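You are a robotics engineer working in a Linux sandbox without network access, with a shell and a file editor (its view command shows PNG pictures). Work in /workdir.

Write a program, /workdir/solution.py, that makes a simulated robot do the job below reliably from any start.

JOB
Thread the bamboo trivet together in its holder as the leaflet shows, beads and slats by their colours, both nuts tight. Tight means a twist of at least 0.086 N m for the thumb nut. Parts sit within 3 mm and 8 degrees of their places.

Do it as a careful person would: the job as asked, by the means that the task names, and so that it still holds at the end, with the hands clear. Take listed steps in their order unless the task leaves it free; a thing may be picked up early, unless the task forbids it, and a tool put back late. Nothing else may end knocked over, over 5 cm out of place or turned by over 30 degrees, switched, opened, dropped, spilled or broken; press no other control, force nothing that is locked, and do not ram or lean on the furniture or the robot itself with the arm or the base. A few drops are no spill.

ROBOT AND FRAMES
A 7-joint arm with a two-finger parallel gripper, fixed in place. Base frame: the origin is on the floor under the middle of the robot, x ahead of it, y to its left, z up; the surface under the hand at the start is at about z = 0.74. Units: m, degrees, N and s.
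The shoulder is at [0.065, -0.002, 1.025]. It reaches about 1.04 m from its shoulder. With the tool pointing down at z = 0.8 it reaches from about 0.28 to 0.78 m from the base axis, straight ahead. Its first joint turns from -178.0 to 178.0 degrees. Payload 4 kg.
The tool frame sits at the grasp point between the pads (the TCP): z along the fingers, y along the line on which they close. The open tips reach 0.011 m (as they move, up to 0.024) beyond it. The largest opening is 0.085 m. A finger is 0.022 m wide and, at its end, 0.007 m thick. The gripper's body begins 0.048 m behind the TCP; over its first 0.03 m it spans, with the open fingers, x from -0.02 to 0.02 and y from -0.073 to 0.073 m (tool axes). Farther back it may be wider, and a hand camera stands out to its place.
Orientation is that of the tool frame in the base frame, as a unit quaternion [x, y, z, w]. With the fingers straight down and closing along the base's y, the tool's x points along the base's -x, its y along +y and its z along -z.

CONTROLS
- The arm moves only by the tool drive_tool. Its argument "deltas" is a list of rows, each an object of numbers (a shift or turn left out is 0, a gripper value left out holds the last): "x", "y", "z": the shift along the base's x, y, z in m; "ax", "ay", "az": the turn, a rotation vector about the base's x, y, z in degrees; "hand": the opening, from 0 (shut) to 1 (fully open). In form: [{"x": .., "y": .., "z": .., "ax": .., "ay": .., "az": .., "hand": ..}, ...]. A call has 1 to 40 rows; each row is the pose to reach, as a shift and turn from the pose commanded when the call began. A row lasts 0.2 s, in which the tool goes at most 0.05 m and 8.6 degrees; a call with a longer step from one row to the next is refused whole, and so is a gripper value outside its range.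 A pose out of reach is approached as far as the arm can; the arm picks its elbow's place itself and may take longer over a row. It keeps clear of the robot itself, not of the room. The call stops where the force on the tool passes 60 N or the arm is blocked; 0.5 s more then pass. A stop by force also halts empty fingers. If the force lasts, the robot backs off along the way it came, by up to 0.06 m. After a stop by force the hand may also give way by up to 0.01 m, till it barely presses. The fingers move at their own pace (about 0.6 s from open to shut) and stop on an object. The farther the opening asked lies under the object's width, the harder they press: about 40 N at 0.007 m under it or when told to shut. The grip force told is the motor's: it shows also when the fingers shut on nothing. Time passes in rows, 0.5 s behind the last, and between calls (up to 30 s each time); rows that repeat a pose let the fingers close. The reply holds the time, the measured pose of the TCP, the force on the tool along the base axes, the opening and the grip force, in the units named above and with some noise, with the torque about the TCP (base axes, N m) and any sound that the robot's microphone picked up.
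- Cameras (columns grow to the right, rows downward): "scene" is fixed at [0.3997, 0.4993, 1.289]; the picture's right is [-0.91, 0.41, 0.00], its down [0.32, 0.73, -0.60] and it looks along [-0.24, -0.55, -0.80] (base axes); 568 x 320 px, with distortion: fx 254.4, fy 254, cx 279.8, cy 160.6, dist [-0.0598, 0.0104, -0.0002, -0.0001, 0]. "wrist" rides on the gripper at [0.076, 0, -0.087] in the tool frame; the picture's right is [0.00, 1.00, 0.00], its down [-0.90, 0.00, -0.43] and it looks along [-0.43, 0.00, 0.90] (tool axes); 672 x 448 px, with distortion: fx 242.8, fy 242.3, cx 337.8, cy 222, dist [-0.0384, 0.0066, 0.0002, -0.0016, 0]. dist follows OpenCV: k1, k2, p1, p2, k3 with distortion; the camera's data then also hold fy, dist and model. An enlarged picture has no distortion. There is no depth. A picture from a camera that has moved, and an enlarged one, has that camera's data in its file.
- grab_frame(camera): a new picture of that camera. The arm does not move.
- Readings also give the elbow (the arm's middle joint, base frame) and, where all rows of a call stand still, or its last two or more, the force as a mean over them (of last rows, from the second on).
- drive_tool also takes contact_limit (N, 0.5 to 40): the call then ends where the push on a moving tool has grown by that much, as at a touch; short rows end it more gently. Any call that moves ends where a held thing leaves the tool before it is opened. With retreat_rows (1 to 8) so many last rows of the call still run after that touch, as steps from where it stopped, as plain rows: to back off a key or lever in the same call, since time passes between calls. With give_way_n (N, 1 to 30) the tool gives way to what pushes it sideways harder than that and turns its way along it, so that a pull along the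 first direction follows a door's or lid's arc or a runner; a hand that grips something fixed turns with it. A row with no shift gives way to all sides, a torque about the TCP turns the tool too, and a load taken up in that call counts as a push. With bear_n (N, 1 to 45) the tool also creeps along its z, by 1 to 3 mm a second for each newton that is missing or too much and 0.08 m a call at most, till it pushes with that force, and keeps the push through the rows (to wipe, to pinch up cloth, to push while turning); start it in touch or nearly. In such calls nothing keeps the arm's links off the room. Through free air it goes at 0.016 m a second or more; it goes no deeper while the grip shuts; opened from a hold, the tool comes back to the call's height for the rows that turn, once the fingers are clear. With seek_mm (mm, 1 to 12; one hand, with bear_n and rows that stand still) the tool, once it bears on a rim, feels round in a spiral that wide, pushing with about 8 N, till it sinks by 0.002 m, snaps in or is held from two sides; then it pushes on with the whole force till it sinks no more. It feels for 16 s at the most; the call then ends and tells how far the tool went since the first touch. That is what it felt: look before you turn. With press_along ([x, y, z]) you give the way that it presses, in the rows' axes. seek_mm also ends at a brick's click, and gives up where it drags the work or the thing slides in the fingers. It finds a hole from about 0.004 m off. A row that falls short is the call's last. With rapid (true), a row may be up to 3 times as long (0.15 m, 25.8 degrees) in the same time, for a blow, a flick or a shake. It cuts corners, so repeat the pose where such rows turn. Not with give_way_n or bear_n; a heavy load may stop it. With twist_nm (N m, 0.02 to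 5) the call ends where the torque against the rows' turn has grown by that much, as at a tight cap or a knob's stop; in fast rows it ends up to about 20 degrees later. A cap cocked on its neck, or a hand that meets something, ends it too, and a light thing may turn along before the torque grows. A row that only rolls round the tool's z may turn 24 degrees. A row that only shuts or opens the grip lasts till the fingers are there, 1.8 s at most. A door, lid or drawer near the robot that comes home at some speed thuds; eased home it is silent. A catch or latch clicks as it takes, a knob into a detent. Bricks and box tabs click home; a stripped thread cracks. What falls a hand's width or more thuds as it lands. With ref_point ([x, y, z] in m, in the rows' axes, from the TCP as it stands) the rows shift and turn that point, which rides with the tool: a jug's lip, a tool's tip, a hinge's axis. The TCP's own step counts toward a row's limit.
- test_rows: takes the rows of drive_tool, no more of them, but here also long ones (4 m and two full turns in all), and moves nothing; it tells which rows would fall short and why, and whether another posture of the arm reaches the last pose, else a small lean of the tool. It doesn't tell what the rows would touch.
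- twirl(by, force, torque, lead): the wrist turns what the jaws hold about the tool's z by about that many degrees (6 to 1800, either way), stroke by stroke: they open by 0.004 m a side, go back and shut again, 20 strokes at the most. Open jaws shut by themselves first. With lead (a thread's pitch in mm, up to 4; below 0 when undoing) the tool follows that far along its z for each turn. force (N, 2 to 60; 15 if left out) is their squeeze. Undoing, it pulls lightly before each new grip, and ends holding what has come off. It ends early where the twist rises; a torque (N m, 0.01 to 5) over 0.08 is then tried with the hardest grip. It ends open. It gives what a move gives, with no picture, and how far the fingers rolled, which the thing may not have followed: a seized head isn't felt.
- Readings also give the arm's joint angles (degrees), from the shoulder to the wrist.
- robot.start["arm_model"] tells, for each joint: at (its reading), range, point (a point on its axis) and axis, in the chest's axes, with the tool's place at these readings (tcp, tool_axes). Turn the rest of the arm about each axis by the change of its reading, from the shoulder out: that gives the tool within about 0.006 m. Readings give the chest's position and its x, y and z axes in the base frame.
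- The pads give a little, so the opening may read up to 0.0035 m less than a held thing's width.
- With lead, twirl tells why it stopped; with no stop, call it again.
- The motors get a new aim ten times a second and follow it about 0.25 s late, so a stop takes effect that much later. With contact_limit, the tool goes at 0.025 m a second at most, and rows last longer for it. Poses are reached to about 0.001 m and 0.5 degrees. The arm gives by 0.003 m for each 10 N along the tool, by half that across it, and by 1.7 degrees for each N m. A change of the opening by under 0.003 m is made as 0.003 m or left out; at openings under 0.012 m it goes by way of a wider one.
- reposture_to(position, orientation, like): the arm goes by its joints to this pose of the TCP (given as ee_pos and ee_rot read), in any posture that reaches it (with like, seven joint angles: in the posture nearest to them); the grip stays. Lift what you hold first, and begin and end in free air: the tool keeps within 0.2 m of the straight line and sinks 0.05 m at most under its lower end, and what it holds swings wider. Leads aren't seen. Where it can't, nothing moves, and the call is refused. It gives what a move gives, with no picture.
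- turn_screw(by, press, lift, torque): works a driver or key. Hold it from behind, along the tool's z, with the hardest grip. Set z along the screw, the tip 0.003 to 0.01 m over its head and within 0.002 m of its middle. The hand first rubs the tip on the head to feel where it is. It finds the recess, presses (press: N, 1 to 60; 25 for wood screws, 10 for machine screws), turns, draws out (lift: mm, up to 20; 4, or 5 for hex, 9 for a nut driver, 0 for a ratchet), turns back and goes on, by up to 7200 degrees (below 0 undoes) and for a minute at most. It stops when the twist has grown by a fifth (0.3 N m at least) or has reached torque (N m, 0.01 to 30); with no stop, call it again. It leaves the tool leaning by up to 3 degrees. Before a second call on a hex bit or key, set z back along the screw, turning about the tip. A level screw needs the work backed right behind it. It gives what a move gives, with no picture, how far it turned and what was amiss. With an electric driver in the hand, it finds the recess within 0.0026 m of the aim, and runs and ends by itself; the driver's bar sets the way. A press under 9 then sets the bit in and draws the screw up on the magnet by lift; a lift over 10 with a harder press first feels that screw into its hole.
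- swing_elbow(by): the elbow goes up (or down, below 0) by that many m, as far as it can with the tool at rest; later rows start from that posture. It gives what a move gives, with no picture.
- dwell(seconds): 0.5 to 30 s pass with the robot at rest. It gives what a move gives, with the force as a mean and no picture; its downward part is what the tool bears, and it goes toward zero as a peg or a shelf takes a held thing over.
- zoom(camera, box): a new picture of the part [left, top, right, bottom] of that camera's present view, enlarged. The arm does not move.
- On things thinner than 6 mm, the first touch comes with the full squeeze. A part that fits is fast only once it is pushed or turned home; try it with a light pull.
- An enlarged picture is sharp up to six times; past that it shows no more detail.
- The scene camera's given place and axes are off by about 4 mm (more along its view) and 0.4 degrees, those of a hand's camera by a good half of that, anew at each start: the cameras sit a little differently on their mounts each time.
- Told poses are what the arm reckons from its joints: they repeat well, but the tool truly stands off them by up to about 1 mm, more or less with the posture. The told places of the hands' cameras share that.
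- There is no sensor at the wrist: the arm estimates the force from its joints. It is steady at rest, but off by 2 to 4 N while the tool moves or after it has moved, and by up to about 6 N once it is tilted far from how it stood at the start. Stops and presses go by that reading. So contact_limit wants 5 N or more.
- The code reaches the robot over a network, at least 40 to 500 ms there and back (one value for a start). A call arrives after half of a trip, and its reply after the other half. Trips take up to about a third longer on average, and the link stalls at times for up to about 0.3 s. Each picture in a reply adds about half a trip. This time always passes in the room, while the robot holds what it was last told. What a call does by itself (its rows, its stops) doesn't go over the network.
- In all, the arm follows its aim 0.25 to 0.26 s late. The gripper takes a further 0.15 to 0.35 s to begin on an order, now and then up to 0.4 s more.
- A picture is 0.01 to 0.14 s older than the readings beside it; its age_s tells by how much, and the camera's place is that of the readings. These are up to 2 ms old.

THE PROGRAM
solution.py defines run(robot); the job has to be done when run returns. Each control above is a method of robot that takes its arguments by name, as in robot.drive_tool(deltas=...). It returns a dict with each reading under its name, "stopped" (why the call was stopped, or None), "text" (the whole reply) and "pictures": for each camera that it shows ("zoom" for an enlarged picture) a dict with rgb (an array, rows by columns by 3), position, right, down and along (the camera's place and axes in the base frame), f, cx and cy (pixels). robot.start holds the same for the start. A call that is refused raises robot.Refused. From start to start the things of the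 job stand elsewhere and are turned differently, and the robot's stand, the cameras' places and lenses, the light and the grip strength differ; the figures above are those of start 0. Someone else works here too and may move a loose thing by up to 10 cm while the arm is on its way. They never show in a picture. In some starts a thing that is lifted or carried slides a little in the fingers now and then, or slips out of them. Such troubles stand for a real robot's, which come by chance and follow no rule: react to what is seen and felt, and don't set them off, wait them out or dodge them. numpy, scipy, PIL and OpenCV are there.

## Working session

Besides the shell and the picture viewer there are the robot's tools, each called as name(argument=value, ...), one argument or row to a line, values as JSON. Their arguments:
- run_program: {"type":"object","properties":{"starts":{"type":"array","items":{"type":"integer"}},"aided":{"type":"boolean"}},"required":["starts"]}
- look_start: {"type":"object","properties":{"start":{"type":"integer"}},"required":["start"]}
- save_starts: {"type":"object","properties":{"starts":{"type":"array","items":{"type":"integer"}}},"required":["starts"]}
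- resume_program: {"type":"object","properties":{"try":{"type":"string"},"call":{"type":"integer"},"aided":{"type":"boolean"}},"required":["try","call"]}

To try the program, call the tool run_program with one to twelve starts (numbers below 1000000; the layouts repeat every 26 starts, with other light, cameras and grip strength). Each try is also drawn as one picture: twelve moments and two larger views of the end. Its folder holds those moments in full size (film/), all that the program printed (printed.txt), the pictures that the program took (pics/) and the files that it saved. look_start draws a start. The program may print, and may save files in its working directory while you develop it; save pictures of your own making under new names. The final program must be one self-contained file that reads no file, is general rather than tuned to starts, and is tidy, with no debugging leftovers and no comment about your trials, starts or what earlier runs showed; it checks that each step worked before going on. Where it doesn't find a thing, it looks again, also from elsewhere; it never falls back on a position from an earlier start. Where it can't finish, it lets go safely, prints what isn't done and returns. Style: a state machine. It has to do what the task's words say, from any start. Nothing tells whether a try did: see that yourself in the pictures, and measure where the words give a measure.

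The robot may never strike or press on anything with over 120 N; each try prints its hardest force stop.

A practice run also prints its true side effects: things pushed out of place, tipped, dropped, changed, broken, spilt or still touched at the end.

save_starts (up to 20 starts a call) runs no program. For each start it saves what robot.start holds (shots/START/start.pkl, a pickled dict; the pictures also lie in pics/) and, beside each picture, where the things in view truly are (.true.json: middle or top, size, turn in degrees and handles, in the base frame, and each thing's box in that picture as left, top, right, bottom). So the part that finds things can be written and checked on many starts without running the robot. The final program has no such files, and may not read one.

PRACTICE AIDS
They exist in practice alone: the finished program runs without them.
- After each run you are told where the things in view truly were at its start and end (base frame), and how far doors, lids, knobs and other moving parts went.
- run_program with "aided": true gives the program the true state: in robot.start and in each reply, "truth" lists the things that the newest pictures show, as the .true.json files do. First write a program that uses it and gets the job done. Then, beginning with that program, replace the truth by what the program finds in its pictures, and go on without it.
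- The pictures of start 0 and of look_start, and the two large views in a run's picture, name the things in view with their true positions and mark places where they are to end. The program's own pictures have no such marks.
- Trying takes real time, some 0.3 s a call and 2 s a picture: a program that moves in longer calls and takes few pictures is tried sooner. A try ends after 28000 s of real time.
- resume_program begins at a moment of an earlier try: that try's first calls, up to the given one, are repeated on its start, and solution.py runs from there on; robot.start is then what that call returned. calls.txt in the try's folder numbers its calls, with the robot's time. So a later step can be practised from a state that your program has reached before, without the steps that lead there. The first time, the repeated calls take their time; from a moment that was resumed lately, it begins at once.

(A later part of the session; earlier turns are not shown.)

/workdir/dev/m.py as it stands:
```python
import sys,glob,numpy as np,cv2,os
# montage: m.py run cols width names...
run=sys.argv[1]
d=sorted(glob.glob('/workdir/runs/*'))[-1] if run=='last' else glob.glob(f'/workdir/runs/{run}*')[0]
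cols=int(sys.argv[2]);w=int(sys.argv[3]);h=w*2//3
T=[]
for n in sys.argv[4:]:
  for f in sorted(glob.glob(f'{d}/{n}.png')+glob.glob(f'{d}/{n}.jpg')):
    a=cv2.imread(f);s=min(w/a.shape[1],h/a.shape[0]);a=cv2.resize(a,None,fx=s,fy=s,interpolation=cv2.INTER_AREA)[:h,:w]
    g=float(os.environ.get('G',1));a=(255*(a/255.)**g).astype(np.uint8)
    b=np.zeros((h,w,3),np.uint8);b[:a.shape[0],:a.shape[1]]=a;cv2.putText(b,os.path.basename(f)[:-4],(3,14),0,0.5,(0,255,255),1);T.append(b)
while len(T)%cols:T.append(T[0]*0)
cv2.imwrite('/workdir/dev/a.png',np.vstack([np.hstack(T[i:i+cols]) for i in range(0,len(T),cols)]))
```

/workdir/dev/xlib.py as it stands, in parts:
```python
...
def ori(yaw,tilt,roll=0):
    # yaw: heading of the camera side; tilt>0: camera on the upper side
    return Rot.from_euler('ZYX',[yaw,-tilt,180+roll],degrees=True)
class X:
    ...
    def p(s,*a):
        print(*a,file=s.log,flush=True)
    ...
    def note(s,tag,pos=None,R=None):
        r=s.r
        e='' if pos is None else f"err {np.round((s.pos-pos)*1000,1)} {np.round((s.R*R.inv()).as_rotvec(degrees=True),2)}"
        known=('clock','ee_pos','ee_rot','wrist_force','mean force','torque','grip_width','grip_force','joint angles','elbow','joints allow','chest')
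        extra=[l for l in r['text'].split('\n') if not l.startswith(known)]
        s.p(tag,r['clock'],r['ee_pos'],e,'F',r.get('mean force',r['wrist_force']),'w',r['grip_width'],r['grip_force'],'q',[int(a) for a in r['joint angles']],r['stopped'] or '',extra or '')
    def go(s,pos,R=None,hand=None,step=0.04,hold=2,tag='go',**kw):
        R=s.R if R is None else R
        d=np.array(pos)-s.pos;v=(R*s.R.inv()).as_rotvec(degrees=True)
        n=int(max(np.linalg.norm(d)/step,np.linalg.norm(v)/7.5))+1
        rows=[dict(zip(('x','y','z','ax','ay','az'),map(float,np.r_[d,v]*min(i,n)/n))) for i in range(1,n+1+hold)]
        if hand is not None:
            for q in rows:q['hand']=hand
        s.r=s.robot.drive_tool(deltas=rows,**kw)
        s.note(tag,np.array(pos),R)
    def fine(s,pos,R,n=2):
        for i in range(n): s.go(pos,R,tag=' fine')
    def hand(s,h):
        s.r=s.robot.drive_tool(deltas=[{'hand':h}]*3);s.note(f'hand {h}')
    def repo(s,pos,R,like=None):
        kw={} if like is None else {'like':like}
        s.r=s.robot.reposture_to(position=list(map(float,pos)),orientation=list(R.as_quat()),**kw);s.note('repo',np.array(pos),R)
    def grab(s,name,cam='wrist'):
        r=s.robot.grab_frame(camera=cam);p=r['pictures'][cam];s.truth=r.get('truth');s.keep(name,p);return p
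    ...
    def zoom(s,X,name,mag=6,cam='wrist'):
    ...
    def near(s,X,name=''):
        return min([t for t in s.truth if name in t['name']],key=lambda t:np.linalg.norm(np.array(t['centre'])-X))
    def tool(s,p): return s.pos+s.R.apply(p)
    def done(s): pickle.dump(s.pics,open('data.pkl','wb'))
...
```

```bash
cd /workdir; sed -e "s/'size': \[[^]]*\], //g" -e "s/'foot_top_z': \[[^]]*\]//g" runs/006*/log.txt; G=0.7 python3 dev/m.py last 3 560 side side2 front hover down grip held beside over in in_s in_s2
```

```text
repo 7.5 [0.4502, 0.1003, 1.1] err [0.2 0.3 0. ] [-0.02 -0.07  0.11] F [1.7, -0.4, -0.3] w 0.0851 0.1 q [5, -3, -13, 105, 8, 54, -23]  
go 10.1 [0.3496, 0.1998, 1.0002] err [-0.4 -0.2  0.2] [-0.04  0.11 -0.33] F [0.93, -1.19, 0.23] w 0.0851 0.1 q [11, 10, -27, 104, 5, 65, 4]  
hand 0.2 12.2 [0.3497, 0.1997, 1.0004]  F [1.26, -1.61, 0.34] w 0.0173 0.1 q [11, 10, -27, 104, 5, 65, 4]  
go 14.0 [0.3499, 0.1997, 1.1497] err [-0.1 -0.3 -0.3] [ 0.19 -0.17  0.28] F [-0.14, -0.71, 0.58] w 0.0173 0.1 q [11, 6, -26, 81, 2, 92, 7]  
go 17.5 [0.3503, 0.2001, 1.0999] err [ 0.3  0.1 -0.1] [-0.18 -0.42 -0.03] F [1.11, 0.15, -0.15] w 0.0173 0.1 q [4, 7, -34, 90, 4, 83, 95]  
go 22.4 [0.6517, 0.2342, 0.8856] err [0.2 0.2 0.6] [ 0.18 -0.2   0.18] F [-0.67, -1.3, -1.65] w 0.0346 0.0 q [48, 38, 28, 100, 2, 10, -32]  
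go 24.0 [0.6511, 0.2335, 0.7943] err [-0.4 -0.5 -0.7] [ 0.11  0.02 -0.33] F [-0.8, 1.9, -0.67] w 0.0346 0.0 q [47, 49, 27, 103, 0, 0, -34]  
 fine 25.1 [0.6517, 0.2344, 0.7954] err [0.2 0.4 0.4] [0.07 0.02 0.15] F [-1.28, 1.27, -0.22] w 0.0346 0.1 q [46, 49, 26, 103, 0, 0, -34]  
 fine 26.3 [0.6516, 0.2345, 0.7946] err [ 0.1  0.5 -0.4] [0.07 0.02 0.15] F [-1.03, 0.97, 0.33] w 0.0346 0.0 q [46, 49, 26, 103, 0, -1, -34]  
 fine 27.4 [0.6509, 0.2337, 0.7951] err [-0.6 -0.3  0.1] [-0.29 -0.09 -0.22] F [0.64, 0.54, -0.3] w 0.0346 0.1 q [47, 49, 27, 103, 0, 0, -34]  
go 30.1 [0.6519, 0.2342, 0.7661] err [0.4 0.2 1.1] [-0.4  -0.09 -0.25] F [0.07, -0.63, 1.9] w 0.0346 0.2 q [47, 53, 27, 102, -1, -3, -35]  
 fine 31.2 [0.6518, 0.2342, 0.7663] err [0.3 0.2 1.3] [ 0.14 -0.09  0.29] F [-0.2, -0.75, 5.64] w 0.0346 0.3 q [46, 52, 26, 103, 0, -4, -34]  
hand 0 33.0 [0.6517, 0.2324, 0.766]  F [-0.81, -1.76, 5.41] w 0.0134 30.1 q [46, 52, 25, 103, 0, -4, -34]  
{'name': 'black bead', 'centre': [0.66, 0.233, 0.747], 'yaw': -74.0, 'tilt': 0, }
go 35.2 [0.6512, 0.2355, 0.963] err [-0.3  1.5 -2. ] [ 0.25 -0.2   0.33] F [0.23, 2.04, -0.47] w 0.0134 29.5 q [48, 31, 28, 96, 5, 22, -32]  
{'name': 'black bead', 'centre': [0.66, 0.236, 0.944], 'yaw': -74.0, 'tilt': 0, } [0.65980193 0.23562822 0.94504895]
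go 38.7 [0.5814, -0.1704, 0.9528] err [-0.1 -0.4 -0.2] [-0.18  0.02 -0.18] F [-0.42, 0.44, 0.6] w 0.0134 29.5 q [-53, 25, -34, 112, -2, 12, 27]  
go 39.8 [0.5619, -0.1693, 0.9434] err [0.4 0.7 0.4] [-0.18  0.02 -0.18] F [0.6, 0.74, 0.45] w 0.0134 29.8 q [-56, 24, -37, 116, -3, 9, 29]  
go 41.2 [0.5813, -0.1704, 0.9423] err [-0.2 -0.4 -0.7] [0.04 0.17 0.25] F [0.41, 1.83, 0.49] w 0.0134 29.9 q [-52, 26, -34, 112, -2, 10, 27]  
 fine 42.4 [0.5814, -0.1703, 0.9435] err [-0.1 -0.3  0.5] [0.04 0.17 0.25] F [1.24, 1.72, 0.19] w 0.0134 30.2 q [-52, 26, -34, 112, -2, 11, 27]  
 fine 43.5 [0.5818, -0.1697, 0.9435] err [0.3 0.3 0.5] [ 0.    0.17 -0.36] F [1.2, 0.4, 0.8] w 0.0134 30.1 q [-52, 26, -34, 112, -2, 10, 27]  
 fine 44.6 [0.5813, -0.1704, 0.942] err [-0.2 -0.4 -1. ] [ 0.18 -0.56  0.18] F [-0.59, 1.23, 0.28] w 0.0134 30.3 q [-54, 26, -35, 113, -2, 9, 28]  
{'name': 'black bead', 'centre': [0.59, -0.17, 0.923], 'yaw': -74.0, 'tilt': 1, } [ 0.5900155  -0.17031604  0.92410355]
go 48.0 [0.5817, -0.1704, 0.9134] err [ 0.2 -0.4  0.4] [0.14 0.17 0.29] F [-1.0, 1.56, 0.34] w 0.0134 29.9 q [-51, 29, -33, 115, -1, 5, 28]  
{'name': 'black bead', 'centre': [0.59, -0.17, 0.894], 'yaw': -74.0, 'tilt': 0, } {'name': 'trivet frame', 'centre': [0.59, -0.225, 0.827], 'yaw': -90.0, 'tilt': 0, }
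go 52.6 [0.5815, -0.1694, 0.8325] err [ 0.   0.6 -0.5] [ 0.07  0.06 -0.22] F [0.47, -0.79, 0.2] w 0.0134 30.3 q [-46, 39, -27, 119, 0, -8, 29]  
{'name': 'black bead', 'centre': [0.59, -0.169, 0.814], 'yaw': -74.0, 'tilt': 0, } {'name': 'trivet frame', 'centre': [0.59, -0.225, 0.827], 'yaw': -90.0, 'tilt': 0, }
go 56.6 [0.5814, -0.1696, 0.7953] err [-0.1  0.4  0.3] [-0.18 -0.34 -0.18] F [-0.28, -0.96, 0.55] w 0.0131 29.7 q [-45, 45, -25, 120, 1, -15, 30]  
{'name': 'black bead', 'centre': [0.59, -0.169, 0.777], 'yaw': -73.0, 'tilt': 1, } {'name': 'trivet frame', 'centre': [0.59, -0.225, 0.827], 'yaw': -90.0, 'tilt': 0, }
hand 0.35 58.5 [0.5814, -0.1697, 0.7954]  F [-0.3, -0.99, 0.58] w 0.0304 0.1 q [-45, 45, -25, 120, 1, -15, 30]  
go 60.5 [0.5815, -0.1701, 0.9634] err [ 0.  -0.1  0.4] [-0.04  0.17  0.11] F [-1.1, 0.78, 0.33] w 0.0304 0.1 q [-54, 24, -36, 111, -1, 14, 26]  
{'name': 'black bead', 'centre': [0.59, -0.17, 0.773], 'yaw': -67.0, 'tilt': 0, } {'name': 'trivet frame', 'centre': [0.59, -0.225, 0.827], 'yaw': -90.0, 'tilt': 0, }
```

View /workdir/dev/a.png

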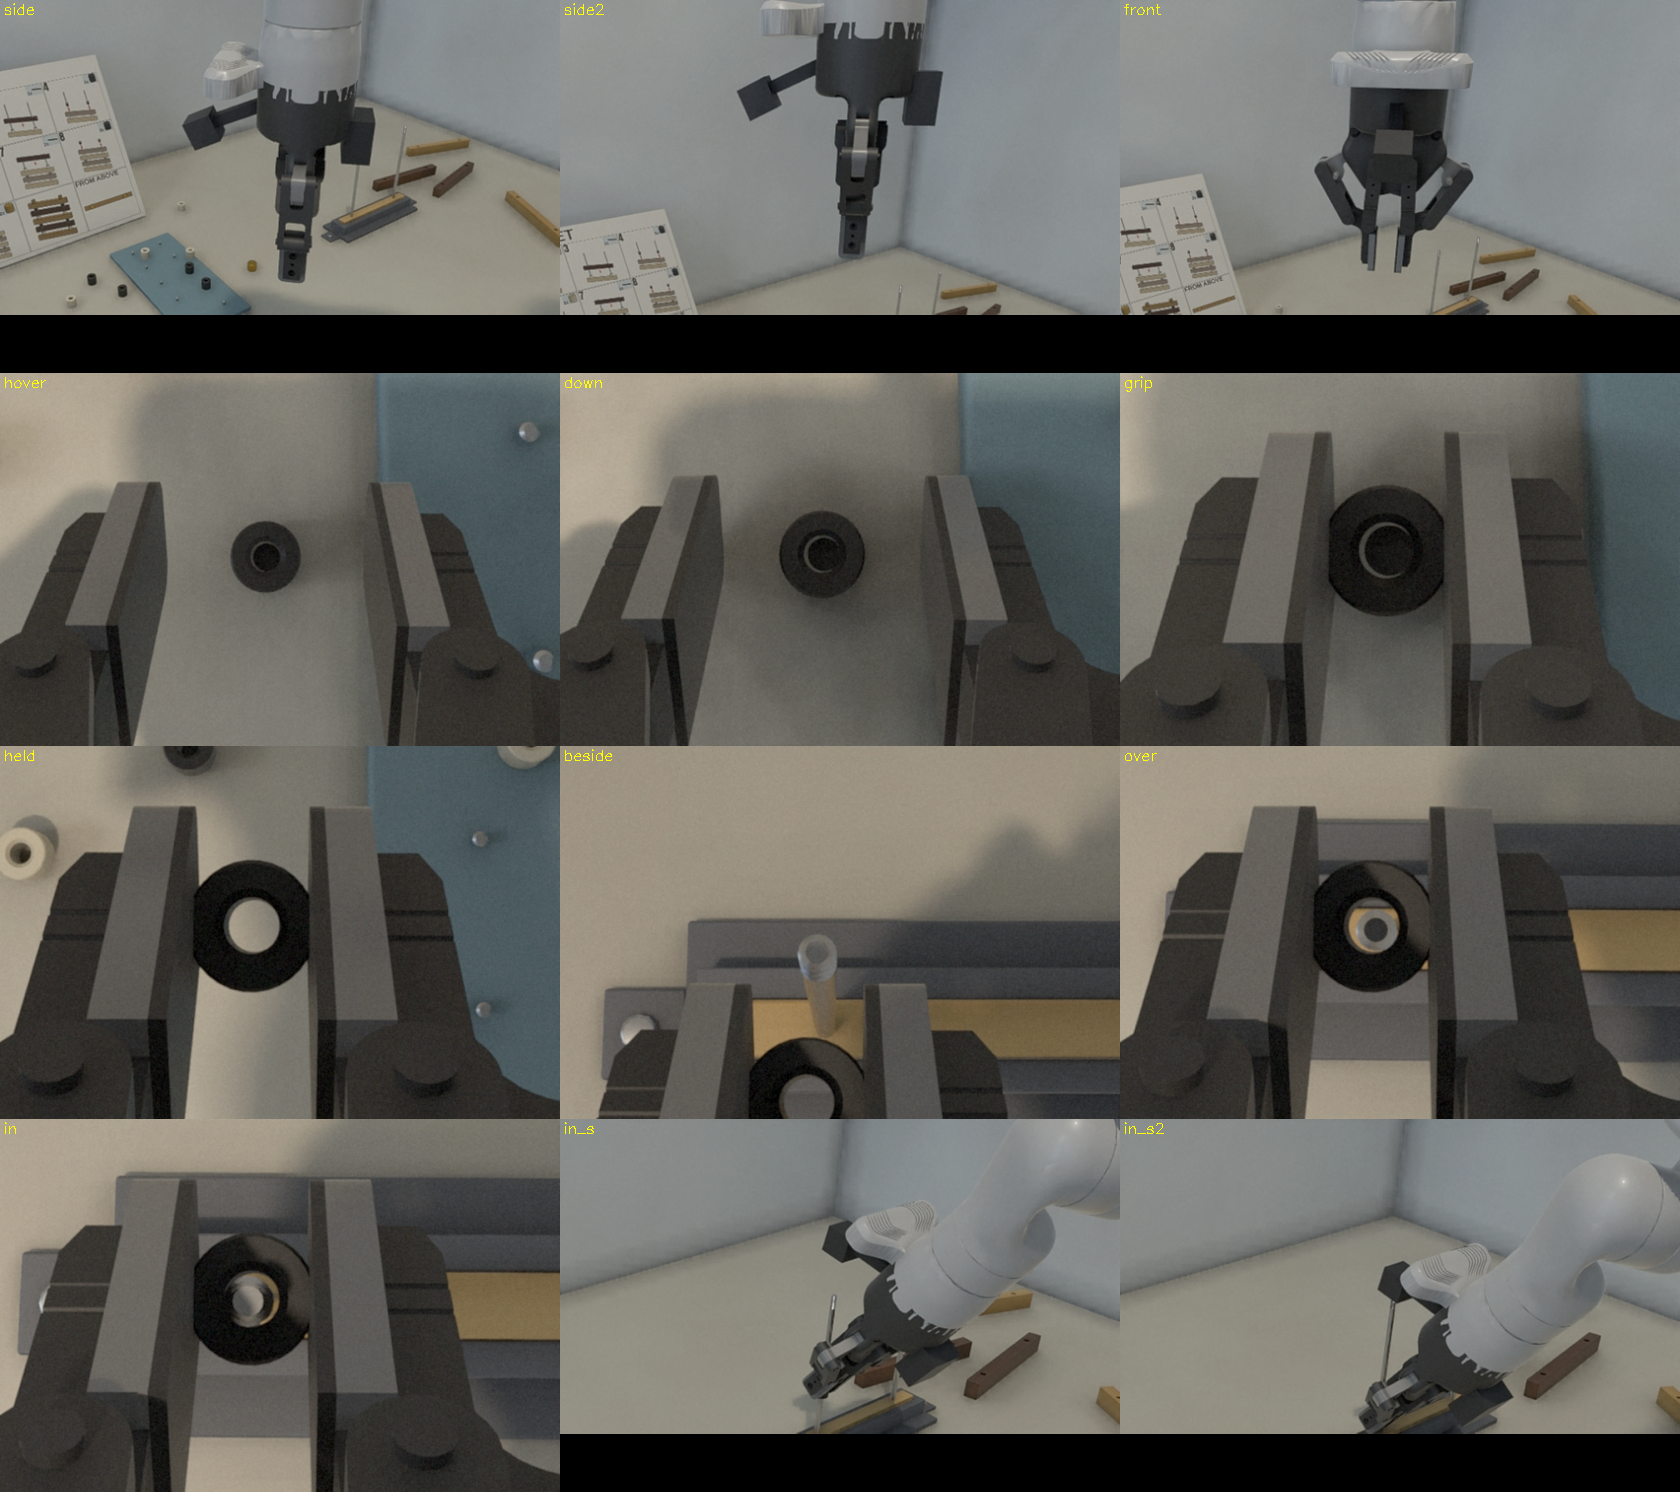

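```bash
cd /workdir; python3 - <<'E'
s=open('dev/xlib.py').read()
s=s.replace("""        R=s.R if R is None else R
        d=np.array(pos)-s.pos;v=(R*s.R.inv()).as_rotvec(degrees=True)""","""        R=s.cR if R is None else R
        d=np.array(pos)-s.cp;v=(R*s.cR.inv()).as_rotvec(degrees=True)""")
s=s.replace("""        s.note(tag,np.array(pos),R)
    def fine""","""        s.cp,s.cR=(s.pos,s.R) if s.r['stopped'] else (np.array(pos),R)
        if tag or s.r['stopped']: s.note(tag,np.array(pos),R)
    def fine""").replace("tag='go'","tag=''")
s=s.replace("s.note('repo',np.array(pos),R)","s.note('repo',np.array(pos),R);s.cp=np.array(pos);s.cR=R")
s=s.replace("    def tool(s,p)","""    def t(s,X,name=''):
        t=s.near(X,name);s.p('   T',t['name'],t['centre'],t['yaw'],t['tilt'],np.round(X,4))
    def tool(s,p)""")
open('dev/xlib.py','w').write(s)
E
cat > dev/e2.py <<'E'
def main(x):
    x.repo([0.5,0.0,1.1],ori(0,25),like=[0,0,0,90,0,60,0])
    x.grab('open')
    for i in range(3): x.go(x.cp,tag='still')
    for i in range(5): x.go(x.cp+[0.0003,0,0],tag='tiny')
    F=np.array([0.54,-0.175,0]);used=[]
    z=0.766;k=0
    for name in ['cream bead']*2+['dark slat']+['black bead']*2+['pale slat']+['cream bead']*2+['dark slat']+['black bead']*2+['pale slat']:
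        k+=1
        x.go([0.55,-0.3 if 'slat' in name else 0.15,1.05],ori(0,25),hand=0.42);x.grab('look')
        t=[t for t in x.truth if t['name']==name and t['centre'][2]<0.76][0]
        B=np.array(t['centre']);x.p('==',k,name,B)
        if 'bead' in name:
            R=R2=ori(0,37);G=np.array([-0.005,0,0.023]);h=.014;P=F+[0,0.055 if k%3==1 else -0.055,0.927];low=0.777
        else:
            R=ori(t['yaw']%180-180,0);R2=ori(-90,0);G=np.array([0,0,0.018]);h=.02;P=F+[0,0,0.93];low=0.82
        x.go(B+[0,0,0.25]-R.apply(G),R)
        x.go(B+[0,0,0.04]-R.apply(G),R);x.zoom(B,f'hover{k}',4 if 'bead' in name else 1.6)
        x.go(B-R.apply(G),step=0.005,contact_limit=8,tag='down')
        x.hand(0)
        x.go(B+[0,0,0.21]-R.apply(G))
        x.go(P+[0,0,0.02]-R2.apply(G),R2);x.go(P-R2.apply(G),tag='over')
        x.zoom(P,f'over{k}',6 if 'bead' in name else 1.5);x.t(x.tool(G))
        if 'slat' in name:
            x.zoom(P+[0,.055,0],f'overA{k}',4);x.zoom(P-[0,.055,0],f'overB{k}',6)
        e=P-x.near(P)['centre'];e[2]=0
        if abs(e).max()>0.0009: P=P+e*.8;x.go(P-R2.apply(G),tag='corr')
        x.go(P-[0,0,0.035]-R2.apply(G),step=0.003,contact_limit=7,tag='enter')
        if x.r['stopped']: x.grab('fail');return
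        P[2]=max(low,z+h/2+0.001)
        x.go(P-R2.apply(G),step=0.005,contact_limit=10,tag='lower')
        x.hand(0.35);P[2]=0.96;x.go(P-R2.apply(G),tag='up');x.grab('after');P[2]=z+h/2;x.t(P,name)
        if k%3!=1:z+=h
        if k%3==0:
            x.go([0.50,-0.175,0.96],ori(0,60));x.zoom(F+[0,0,.84],f'stack{k}',2)
    x.go([0.5,0.1,1.05],ori(0,25),hand=0.42);x.grab('look')
E
cat dev/xlib.py dev/e2.py > solution.py
```

```text
(no output)
```

run_program(
  starts=[9],
  aided=true,
)

```text
start 9: the program ran to its end; ended at 46 s after 23 calls; force stops 0; side effects: st bead00 is still touched; picture: runs/007_start9/film.png
truly, at the start (base frame, m): cream bead middle [0.715, 0.125, 0.747], turned -68.0 degrees; cream bead middle [0.613, 0.011, 0.747], turned 37.0 degrees; dark slat middle [0.549, -0.409, 0.75], turned -82.0 degrees; black bead middle [0.59, 0.23, 0.755], turned 0.0 degrees; black bead middle [0.647, 0.09, 0.747], turned 55.0 degrees; pale slat middle [0.453, -0.397, 0.75], turned -89.0 degrees; cream bead middle [0.635, 0.23, 0.755], turned 0.0 degrees; cream bead middle [0.562, 0.11, 0.747], turned 155.0 degrees; dark slat middle [0.605, -0.387, 0.75], turned 85.0 degrees; black bead middle [0.48, 0.276, 0.747], turned 144.0 degrees; black bead middle [0.424, 0.008, 0.747], turned -152.0 degrees; pale slat middle [0.629, -0.184, 0.75], turned 116.0 degrees; thumb nut middle [0.5, 0.23, 0.754], turned 0.0 degrees; thumb nut middle [0.374, 0.117, 0.746], turned 18.0 degrees; bead board middle [0.59, 0.205, 0.747], turned -90.0 degrees; trivet frame middle [0.54, -0.175, 0.827], turned -90.0 degrees
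truly, at the end (base frame, m): cream bead middle [0.541, -0.12, 0.903], turned -68.0 degrees; cream bead middle [0.613, 0.011, 0.747], turned 37.0 degrees; dark slat middle [0.549, -0.409, 0.75], turned -82.0 degrees; black bead middle [0.59, 0.23, 0.755], turned 0.0 degrees; black bead middle [0.647, 0.09, 0.747], turned 55.0 degrees; pale slat middle [0.453, -0.397, 0.75], turned -89.0 degrees; cream bead middle [0.635, 0.23, 0.755], turned 0.0 degrees; cream bead middle [0.562, 0.11, 0.747], turned 155.0 degrees; dark slat middle [0.605, -0.387, 0.75], turned 85.0 degrees; black bead middle [0.48, 0.276, 0.747], turned 144.0 degrees; black bead middle [0.424, 0.008, 0.747], turned -152.0 degrees; pale slat middle [0.629, -0.184, 0.75], turned 116.0 degrees; thumb nut middle [0.5, 0.23, 0.754], turned 0.0 degrees; thumb nut middle [0.374, 0.117, 0.746], turned 18.0 degrees; trivet frame middle [0.54, -0.175, 0.828], turned -90.0 degrees; bead board middle [0.59, 0.205, 0.747], turned -90.0 degrees
```

```bash
cd /workdir; sed -e 's/ q \[[^]]*\]//' runs/007*/log.txt | awk 'NR<42 || /==|T |lower|thud|sound/' | cut -c1-220; tail -2 runs/007*/calls.txt
```

```text
repo 7.9 [0.5001, -0.0001, 1.0996] err [ 0.1 -0.1 -0.4] [-0.34  0.18 -0.07] F [1.4, -0.1, 1.6] w 0.0852 0.0  
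still 10.2 [0.5001, -0.0001, 1.0994] err [ 0.1 -0.1 -0.6] [-0.34  0.18 -0.07] F [1.44, -0.1, 1.43] w 0.0852 0.1  
still 11.7 [0.5001, -0.0001, 1.0994] err [ 0.1 -0.1 -0.6] [-0.34  0.18 -0.07] F [1.41, -0.11, 1.45] w 0.0852 0.1  
still 13.2 [0.5001, -0.0001, 1.0994] err [ 0.1 -0.1 -0.6] [-0.34  0.18 -0.07] F [1.39, -0.11, 1.45] w 0.0852 0.1  
tiny 14.7 [0.5001, -0.0001, 1.0994] err [-0.2 -0.1 -0.6] [-0.34  0.18 -0.07] F [1.4, -0.15, 1.41] w 0.0852 0.1  
tiny 16.2 [0.5001, -0.0001, 1.0994] err [-0.5 -0.1 -0.6] [-0.34  0.18 -0.07] F [1.42, -0.13, 1.36] w 0.0852 0.0  
tiny 17.7 [0.501, 0.0004, 1.0995] err [ 0.1  0.4 -0.5] [-0.34  0.18 -0.07] F [1.24, 0.03, 1.47] w 0.0852 0.0  
tiny 19.1 [0.501, 0.0003, 1.0996] err [-0.2  0.3 -0.4] [-0.34  0.18 -0.07] F [1.18, 0.02, 1.46] w 0.0852 0.0  
tiny 20.7 [0.501, 0.0003, 1.0996] err [-0.5  0.3 -0.4] [-0.34  0.18 -0.07] F [1.18, 0.05, 1.45] w 0.0852 0.1  
== 1 cream bead [0.715 0.125 0.747]
down 32.5 [0.7054, 0.1248, 0.7681] err [ 0.2 -0.2 -0.3] [-0.07 -0.09 -0.15] F [0.08, -2.28, 0.14] w 0.0356 0.0  
hand 0 34.4 [0.7054, 0.1248, 0.7683]  F [0.05, -2.29, 0.08] w 0.0127 29.6  
over 41.3 [0.5302, -0.1197, 0.9488] err [0.  0.3 0.4] [-0.07 -0.09 -0.15] F [-0.49, -0.43, 0.13] w 0.0127 29.6  
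   T cream bead [0.54, -0.12, 0.927] -68.0 0 [ 0.5401 -0.1198  0.9274]
enter 45.2 [0.5311, -0.1198, 0.9245] err [ 0.9  0.2 11.1] [-0.22 -0.56 -0.07] F [-0.1, -1.1, 0.4] w 0.0127 29.9 stopped in row 11: the force on the tool changed by as much as was asked; the commanded pose now lies on the
22 45.2 s drive_tool
23 45.6 s grab_frame
```

```bash
cd /workdir; tail -1 runs/007*/log.txt; G=0.7 python3 dev/m.py last 3 560 hover1 over1 fail; python3 -c "
import pickle
d=pickle.load(open('runs/007_start9/data.pkl','rb'))
for n in ('over1','fail'):
  print([t for t in d[n]['truth'] if t['centre'][2]>.8])"
```

```text
enter 45.2 [0.5311, -0.1198, 0.9245] err [ 0.9  0.2 11.1] [-0.22 -0.56 -0.07] F [-0.1, -1.1, 0.4] w 0.0127 29.9 q [-51, 21, -36, 126, 26, 0, -5] stopped in row 11: the force on the tool changed by as much as was asked; the commanded pose now lies on the row's line, as far along as the tool got ["stopped in row 11: the force on the tool changed by as much as was asked; the commanded pose now lies on the row's line, as far along as the tool got"]
[{'name': 'cream bead', 'centre': [0.54, -0.12, 0.927], 'size': [0.014, 0.014, 0.014], 'yaw': -68.0, 'tilt': 0, 'foot_top_z': [0.92, 0.934]}, {'name': 'trivet frame', 'centre': [0.54, -0.175, 0.827], 'size': [0.158, 0.014, 0.163], 'yaw': -90.0, 'tilt': 0, 'foot_top_z': [0.746, 0.909]}]
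[{'name': 'cream bead', 'centre': [0.541, -0.12, 0.903], 'size': [0.014, 0.014, 0.014], 'yaw': -68.0, 'tilt': 0, 'foot_top_z': [0.896, 0.91]}, {'name': 'trivet frame', 'centre': [0.54, -0.175, 0.828], 'size': [0.158, 0.014, 0.163], 'yaw': -90.0, 'tilt': 0, 'foot_top_z': [0.746, 0.909]}]
```

View /workdir/dev/a.png

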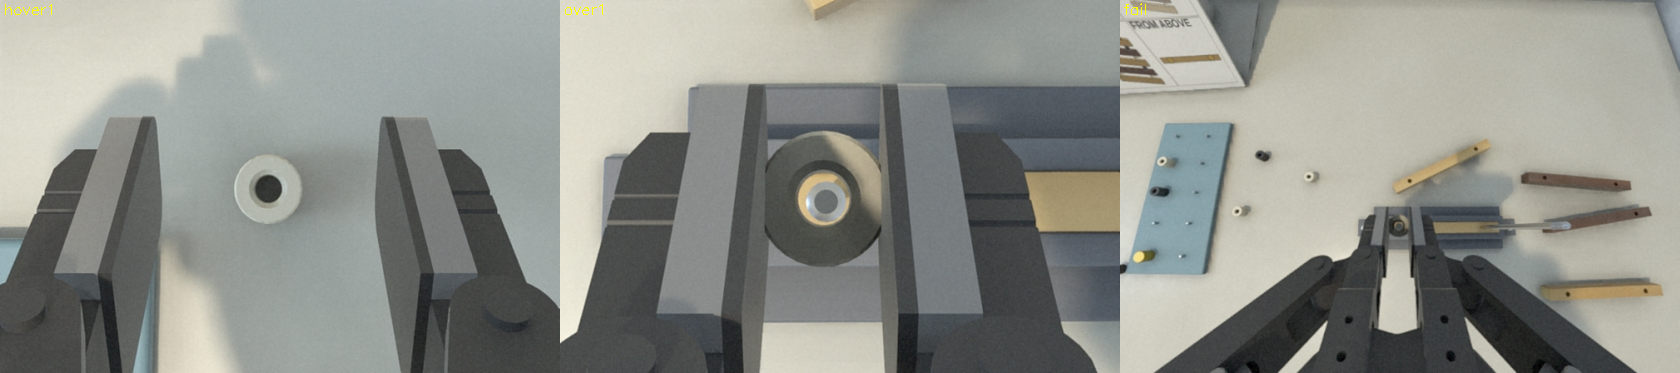

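```bash
cd /workdir; python3 - <<'E'
s=open('dev/xlib.py').read()
s=s.replace("r['stopped'] or '',extra or '')","(r['stopped'] or '')[:60],[e for e in extra if e!=r['stopped']] or '')")
s=s.replace("    def fine","""    def push(s,pos,tag,**kw):
        R=s.cR
        for i in range(5):
            s.go(pos,R,tag=tag,**kw)
            if not s.r['stopped']: return True
            if s.r['wrist_force'][2]>12: break
        return False
    def fine""")
s=s.replace("s.cp,s.cR=(s.pos,s.R) if s.r['stopped'] else (np.array(pos),R)","""f=np.clip((s.pos-s.cp)@d/(d@d+1e-12),0,1) if s.r['stopped'] else 1
        s.cp,s.cR=s.cp+f*d,Rot.from_rotvec(v*f,degrees=True)*s.cR""")
open('dev/xlib.py','w').write(s)
s=open('dev/e2.py').read()
s=s.replace("""    for i in range(3): x.go(x.cp,tag='still')
    for i in range(5): x.go(x.cp+[0.0003,0,0],tag='tiny')
""","")
s=s.replace("""x.go(P-[0,0,0.035]-R2.apply(G),step=0.003,contact_limit=7,tag='enter')
        if x.r['stopped']: x.grab""","""if not x.push(P-[0,0,0.045]-R2.apply(G),step=0.003,contact_limit=7,tag='enter'): x.grab""")
s=s.replace("x.go(P-R2.apply(G),step=0.005,contact_limit=10,tag='lower')","x.push(P-R2.apply(G),step=0.005,contact_limit=10,tag='lower')")
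open('dev/e2.py','w').write(s)
E
cat dev/xlib.py dev/e2.py > solution.py
```

```text
(no output)
```

run_program(
  starts=[9],
  aided=true,
)

```text
start 9: the program ran to its end; ended at 41 s after 19 calls; force stops 0; side effects: st bead00 is still touched; picture: runs/008_start9/film.png
truly, at the start (base frame, m): cream bead middle [0.715, 0.125, 0.747], turned -68.0 degrees; cream bead middle [0.613, 0.011, 0.747], turned 37.0 degrees; dark slat middle [0.549, -0.409, 0.75], turned -82.0 degrees; black bead middle [0.59, 0.23, 0.755], turned 0.0 degrees; black bead middle [0.647, 0.09, 0.747], turned 55.0 degrees; pale slat middle [0.453, -0.397, 0.75], turned -89.0 degrees; cream bead middle [0.635, 0.23, 0.755], turned 0.0 degrees; cream bead middle [0.562, 0.11, 0.747], turned 155.0 degrees; dark slat middle [0.605, -0.387, 0.75], turned 85.0 degrees; black bead middle [0.48, 0.276, 0.747], turned 144.0 degrees; black bead middle [0.424, 0.008, 0.747], turned -152.0 degrees; pale slat middle [0.629, -0.184, 0.75], turned 116.0 degrees; thumb nut middle [0.5, 0.23, 0.754], turned 0.0 degrees; thumb nut middle [0.374, 0.117, 0.746], turned 18.0 degrees; bead board middle [0.59, 0.205, 0.747], turned -90.0 degrees; trivet frame middle [0.54, -0.175, 0.827], turned -90.0 degrees
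truly, at the end (base frame, m): cream bead middle [0.542, -0.12, 0.903], turned -68.0 degrees; cream bead middle [0.613, 0.011, 0.747], turned 37.0 degrees; dark slat middle [0.549, -0.409, 0.75], turned -82.0 degrees; black bead middle [0.59, 0.23, 0.755], turned 0.0 degrees; black bead middle [0.647, 0.09, 0.747], turned 55.0 degrees; pale slat middle [0.453, -0.397, 0.75], turned -89.0 degrees; cream bead middle [0.635, 0.23, 0.755], turned 0.0 degrees; cream bead middle [0.562, 0.11, 0.747], turned 155.0 degrees; dark slat middle [0.605, -0.387, 0.75], turned 85.0 degrees; black bead middle [0.48, 0.276, 0.747], turned 144.0 degrees; black bead middle [0.424, 0.008, 0.747], turned -152.0 degrees; pale slat middle [0.629, -0.184, 0.75], turned 116.0 degrees; thumb nut middle [0.5, 0.23, 0.754], turned 0.0 degrees; thumb nut middle [0.374, 0.117, 0.746], turned 18.0 degrees; trivet frame middle [0.541, -0.175, 0.828], turned -90.0 degrees; bead board middle [0.59, 0.205, 0.747], turned -90.0 degrees
```

```bash
cd /workdir; sed -e 's/ q \[[^]]*\]//' -e 's/the force on the tool.*//' runs/008*/log.txt | awk '/==|T |enter|lower|thud|sound|stopped/' | cut -c1-200; tail -2 runs/008*/calls.txt
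```

```text
== 1 cream bead [0.715 0.125 0.747]
   T cream bead [0.54, -0.12, 0.927] -68.0 0 [ 0.5399 -0.12    0.9274]
enter 33.8 [0.5312, -0.1201, 0.9248] err [ 1.  -0.1 21.4] [-0.18 -0.45 -0.18] F [-1.6, -0.9, 1.2] w 0.0127 30.0 stopped in row 11: 
enter 35.3 [0.5308, -0.1199, 0.9248] err [ 0.6  0.1 21.4] [-0.07 -0.3  -0.14] F [-0.7, -0.9, 0.8] w 0.0127 29.6 stopped in row 3: 
enter 36.8 [0.5307, -0.1199, 0.9248] err [ 0.5  0.1 21.4] [-0.22 -0.45 -0.07] F [-0.1, -1.4, 0.1] w 0.0127 30.2 stopped in row 3: 
enter 38.3 [0.5312, -0.1206, 0.9249] err [ 1.  -0.6 21.5] [ 0.04  0.17 -0.11] F [-0.4, -1.1, 1.1] w 0.0127 29.5 stopped in row 3: 
enter 39.9 [0.5313, -0.1198, 0.9248] err [ 1.1  0.2 21.4] [-0.22 -0.34 -0.07] F [0.1, 0.0, 1.0] w 0.0127 29.6 stopped in row 3: 
18 39.9 s drive_tool
19 40.3 s grab_frame
```

```bash
cd /workdir; cat runs/008*/calls.txt | tr '\n' ';'; cat > dev/e3.py <<'E'
def main(x):
    R=ori(0,37);G=np.array([-0.005,0,0.023]);P=np.array([0.54,-0.12,0.927])
    x.cp=P-R.apply(G);x.cR=R
    for o in [(-.5,0),(-1,0),(-1.5,0),(-2,0),(-3,0),(-4,0),(1,0),(2,0),(3,0),(-.7,.7),(-.7,1.4),(-.7,2.2),(-.7,3),(-.7,-.7),(-.7,-1.4),(-.7,-2.2)]:
        Q=P+[o[0]/1000,o[1]/1000,0]
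        x.go(Q-R.apply(G),R)
        x.go(Q-[0,0,0.04]-R.apply(G),R,step=0.003,contact_limit=7)
        x.grab('t');f=x.near(P,'frame');b=x.near(P,'bead')
        x.p(o,np.round((x.tool(G)-P)*1000,1),'STOP' if x.r['stopped'] else 'ok',x.r['wrist_force'],b['centre'],b['tilt'],f['centre'],f['tilt'])
        x.go(Q-R.apply(G),R,step=0.005)
E
cat dev/xlib.py dev/e3.py > solution.py
```

```text
1 7.9 s reposture_to;2 8.3 s grab_frame;3 11.0 s drive_tool;4 11.4 s grab_frame;5 14.0 s drive_tool;6 16.6 s drive_tool;7 17.2 s zoom;8 20.7 s drive_tool;9 22.8 s drive_tool;10 25.3 s drive_tool;11 28.3 s drive_tool;12 29.8 s drive_tool;13 30.2 s zoom;14 33.8 s drive_tool;15 35.3 s drive_tool;16 36.8 s drive_tool;17 38.3 s drive_tool;18 39.9 s drive_tool;19 40.3 s grab_frame;
```

resume_program(
  try="008_start9",
  call=13,
  aided=true,
)

```text
start 9: the program ran to its end; ended at 158 s after 64 calls; force stops 0; side effects: st bead00 is still touched; picture: runs/009_start9/film.png
truly, at the start (base frame, m): cream bead middle [0.715, 0.125, 0.747], turned -68.0 degrees; cream bead middle [0.613, 0.011, 0.747], turned 37.0 degrees; dark slat middle [0.549, -0.409, 0.75], turned -82.0 degrees; black bead middle [0.59, 0.23, 0.755], turned 0.0 degrees; black bead middle [0.647, 0.09, 0.747], turned 55.0 degrees; pale slat middle [0.453, -0.397, 0.75], turned -89.0 degrees; cream bead middle [0.635, 0.23, 0.755], turned 0.0 degrees; cream bead middle [0.562, 0.11, 0.747], turned 155.0 degrees; dark slat middle [0.605, -0.387, 0.75], turned 85.0 degrees; black bead middle [0.48, 0.276, 0.747], turned 144.0 degrees; black bead middle [0.424, 0.008, 0.747], turned -152.0 degrees; pale slat middle [0.629, -0.184, 0.75], turned 116.0 degrees; thumb nut middle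 [0.5, 0.23, 0.754], turned 0.0 degrees; thumb nut middle [0.374, 0.117, 0.746], turned 18.0 degrees; bead board middle [0.59, 0.205, 0.747], turned -90.0 degrees; trivet frame middle [0.54, -0.175, 0.827], turned -90.0 degrees
truly, at the end (base frame, m): cream bead middle [0.539, -0.122, 0.928], turned -68.0 degrees; cream bead middle [0.613, 0.011, 0.747], turned 37.0 degrees; dark slat middle [0.549, -0.409, 0.75], turned -82.0 degrees; black bead middle [0.59, 0.23, 0.755], turned 0.0 degrees; black bead middle [0.647, 0.09, 0.747], turned 55.0 degrees; pale slat middle [0.453, -0.397, 0.75], turned -89.0 degrees; cream bead middle [0.635, 0.23, 0.755], turned 0.0 degrees; cream bead middle [0.562, 0.11, 0.747], turned 155.0 degrees; dark slat middle [0.605, -0.387, 0.75], turned 85.0 degrees; black bead middle [0.48, 0.276, 0.747], turned 144.0 degrees; black bead middle [0.424, 0.008, 0.747], turned -152.0 degrees; pale slat middle [0.629, -0.184, 0.75], turned 116.0 degrees; thumb nut middle [0.5, 0.23, 0.754], turned 0.0 degrees; thumb nut middle [0.374, 0.117, 0.746], turned 18.0 degrees; trivet frame middle [0.54, -0.175, 0.827], turned -90.0 degrees; bead board middle [0.59, 0.205, 0.747], turned -90.0 degrees
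```

```bash
cd /workdir; cat runs/009*/log.txt
```

```text
(-0.5, 0) [ -0.4  -0.  -39.8] ok [-0.3, -1.0, 0.5] [0.54, -0.12, 0.887] 0 [0.54, -0.175, 0.827] 0
(-1, 0) [ -0.8  -0.4 -40.3] ok [0.0, -1.6, 0.6] [0.539, -0.12, 0.888] 2 [0.54, -0.175, 0.828] 0
(-1.5, 0) [ -1.4  -0.  -40. ] ok [0.0, -1.4, 0.3] [0.539, -0.12, 0.888] 2 [0.539, -0.175, 0.828] 0
 63.5 [0.5283, -0.1201, 0.9235] err [ 0.1 -0.1 15.1] [-0.04  0.02 -0.25] F [-1.0, -1.2, 0.5] w 0.0127 29.6 q [-53, 21, -37, 126, 25, 1, -4] stopped in row 11: the force on the tool changed by as much  
(-2, 0) [ -1.9  -0.2 -24.9] STOP [-1.0, -1.2, 0.5] [0.538, -0.12, 0.903] 2 [0.539, -0.175, 0.828] 0
(-3, 0) [ -2.5  -0.2 -40.3] ok [-0.1, -2.0, -0.1] [0.537, -0.12, 0.888] 2 [0.539, -0.175, 0.828] 1
 79.7 [0.5272, -0.1199, 0.9363] err [ 1.   0.1 27.9] [-0.07 -0.45 -0.15] F [-0.6, -0.6, 0.2] w 0.0127 29.6 q [-57, 20, -42, 125, 25, 3, -3] stopped in row 7: the force on the tool changed by as much a 
(-4, 0) [ -2.8   0.  -12. ] STOP [-0.6, -0.6, 0.2] [0.537, -0.12, 0.916] 3 [0.54, -0.175, 0.828] 0
 87.0 [0.532, -0.1204, 0.9239] err [ 0.8 -0.4 15.5] [ 0.04  0.02 -0.11] F [-0.2, -1.7, 0.5] w 0.0127 29.7 q [-52, 22, -37, 125, 25, 1, -4] stopped in row 11: the force on the tool changed by as much  
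(1, 0) [  1.8  -0.4 -24.5] STOP [-0.2, -1.7, 0.5] [0.542, -0.12, 0.903] 2 [0.541, -0.175, 0.828] 0
 93.9 [0.5333, -0.12, 0.9368] err [ 1.1  0.  28.4] [-0.07 -0.45 -0.15] F [-1.0, -1.4, -0.1] w 0.0127 29.8 q [-55, 21, -41, 124, 24, 3, -3] stopped in row 7: the force on the tool changed by as much a 
(2, 0) [  3.3  -0.1 -11.5] STOP [-1.0, -1.4, -0.1] [0.543, -0.12, 0.916] 3 [0.54, -0.175, 0.828] 0
 100.3 [0.5336, -0.1201, 0.9367] err [ 0.4 -0.1 28.3] [-0.18 -0.34 -0.18] F [0.5, -1.2, 0.4] w 0.0127 29.1 q [-55, 21, -41, 124, 24, 3, -3] stopped in row 7: the force on the tool changed by as much a 
(3, 0) [  3.6  -0.2 -11.6] STOP [0.5, -1.2, 0.4] [0.543, -0.12, 0.916] 3 [0.54, -0.175, 0.827] 0
(-0.7, 0.7) [ -0.2   0.7 -40.3] ok [0.1, -1.1, -0.4] [0.54, -0.119, 0.888] 3 [0.54, -0.175, 0.828] 0
 117.1 [0.5303, -0.1193, 0.9236] err [ 0.8 -0.7 15.2] [ 0.04  0.17 -0.11] F [-0.1, -1.3, 1.1] w 0.0127 29.8 q [-52, 21, -37, 125, 24, 1, -3] stopped in row 12: the force on the tool changed by as much  
(-0.7, 1.4) [  0.1   0.7 -24.8] STOP [-0.1, -1.3, 1.1] [0.54, -0.119, 0.903] 2 [0.54, -0.175, 0.828] 0
 124.8 [0.53, -0.1179, 0.9237] err [ 0.5 -0.1 15.3] [0.   0.17 0.  ] F [-1.0, 0.0, 1.5] w 0.0127 29.7 q [-52, 21, -37, 126, 24, 1, -3] stopped in row 11: the force on the tool changed by as much  
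(-0.7, 2.2) [ -0.2   2.1 -24.7] STOP [-1.0, 0.0, 1.5] [0.539, -0.118, 0.903] 2 [0.54, -0.174, 0.828] 0
 131.7 [0.5302, -0.1172, 0.9366] err [ 0.7 -0.2 28.2] [-0.25 -0.45  0.04] F [-0.4, -0.3, -0.5] w 0.0127 29.9 q [-55, 20, -41, 125, 24, 3, -3] stopped in row 7: the force on the tool changed by as much a 
(-0.7, 3) [  0.2   2.7 -11.7] STOP [-0.4, -0.3, -0.5] [0.54, -0.117, 0.916] 3 [0.54, -0.175, 0.827] 0
(-0.7, -0.7) [ -0.7  -0.7 -40.2] ok [-0.9, -0.9, -0.9] [0.539, -0.121, 0.888] 2 [0.539, -0.175, 0.828] 0
 147.7 [0.5302, -0.1215, 0.9364] err [ 0.7 -0.1 28. ] [0.   0.02 0.  ] F [-1.3, -2.0, -0.3] w 0.0127 29.9 q [-57, 21, -42, 124, 23, 4, -2] stopped in row 7: the force on the tool changed by as much a 
(-0.7, -1.4) [  0.   -1.5 -12. ] STOP [-1.3, -2.0, -0.3] [0.54, -0.122, 0.916] 2 [0.54, -0.175, 0.827] 0
 155.0 [0.53, -0.1212, 0.9234] err [ 0.5  1.  15. ] [-0.04 -0.34  0.11] F [0.2, -0.2, 1.1] w 0.0127 30.0 q [-53, 22, -37, 126, 24, 0, -2] stopped in row 11: the force on the tool changed by as much  
(-0.7, -2.2) [ -0.   -1.2 -24.9] STOP [0.2, -0.2, 1.1] [0.54, -0.121, 0.903] 2 [0.54, -0.175, 0.828] 0
```

```bash
cd /workdir; python3 - <<'E'
s=open('dev/xlib.py').read()
a=s.index("    def push");b=s.index("    def fine")
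s=s[:a]+"""    def push(s,pos,tag,**kw):
        R=s.cR
        for i,o in enumerate([(0,0),(-1,0),(0,1),(0,-1),(1,0),(-1,1),(-1,-1),(1,1),(1,-1),(-2,0),(2,0),(0,2),(0,-2)]):
            Q=np.array(pos)+[o[0]*.0009,o[1]*.0009,0]
            if i: s.go([Q[0],Q[1],s.cp[2]+0.003],R)
            s.go(Q,R,tag=tag+str(o),**kw)
            if not s.r['stopped']: return True
        return False
"""+s[b:]
open('dev/xlib.py','w').write(s)
E
cat dev/xlib.py dev/e2.py > solution.py
```

```text
(no output)
```

run_program(
  starts=[9],
  aided=true,
)

```text
start 9: the program ran to its end; ended at 330 s after 158 calls; force stops 0; side effects: st bead20 is still touched; picture: runs/010_start9/film.png
truly, at the start (base frame, m): cream bead middle [0.715, 0.125, 0.747], turned -68.0 degrees; cream bead middle [0.613, 0.011, 0.747], turned 37.0 degrees; dark slat middle [0.549, -0.409, 0.75], turned -82.0 degrees; black bead middle [0.59, 0.23, 0.755], turned 0.0 degrees; black bead middle [0.647, 0.09, 0.747], turned 55.0 degrees; pale slat middle [0.453, -0.397, 0.75], turned -89.0 degrees; cream bead middle [0.635, 0.23, 0.755], turned 0.0 degrees; cream bead middle [0.562, 0.11, 0.747], turned 155.0 degrees; dark slat middle [0.605, -0.387, 0.75], turned 85.0 degrees; black bead middle [0.48, 0.276, 0.747], turned 144.0 degrees; black bead middle [0.424, 0.008, 0.747], turned -152.0 degrees; pale slat middle [0.629, -0.184, 0.75], turned 116.0 degrees; thumb nut middle [0.5, 0.23, 0.754], turned 0.0 degrees; thumb nut middle [0.374, 0.117, 0.746], turned 18.0 degrees; bead board middle [0.59, 0.205, 0.747], turned -90.0 degrees; trivet frame middle [0.54, -0.175, 0.827], turned -90.0 degrees
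truly, at the end (base frame, m): dark slat middle [0.54, -0.175, 0.79], turned -90.0 degrees; black bead middle [0.559, 0.077, 0.747], turned 55.0 degrees; pale slat middle [0.541, -0.176, 0.821], turned -90.0 degrees; cream bead middle [0.541, -0.122, 0.903], turned 0.0 degrees; cream bead middle [0.562, 0.11, 0.747], turned 155.0 degrees; dark slat middle [0.605, -0.387, 0.75], turned 85.0 degrees; black bead middle [0.48, 0.276, 0.747], turned 144.0 degrees; black bead middle [0.424, 0.008, 0.747], turned -152.0 degrees; pale slat middle [0.629, -0.184, 0.75], turned 116.0 degrees; thumb nut middle [0.5, 0.23, 0.754], turned 0.0 degrees; thumb nut middle [0.374, 0.117, 0.746], turned 18.0 degrees; trivet frame middle [0.54, -0.176, 0.828], turned -90.0 degrees; bead board middle [0.59, 0.205, 0.747], turned -90.0 degrees
```

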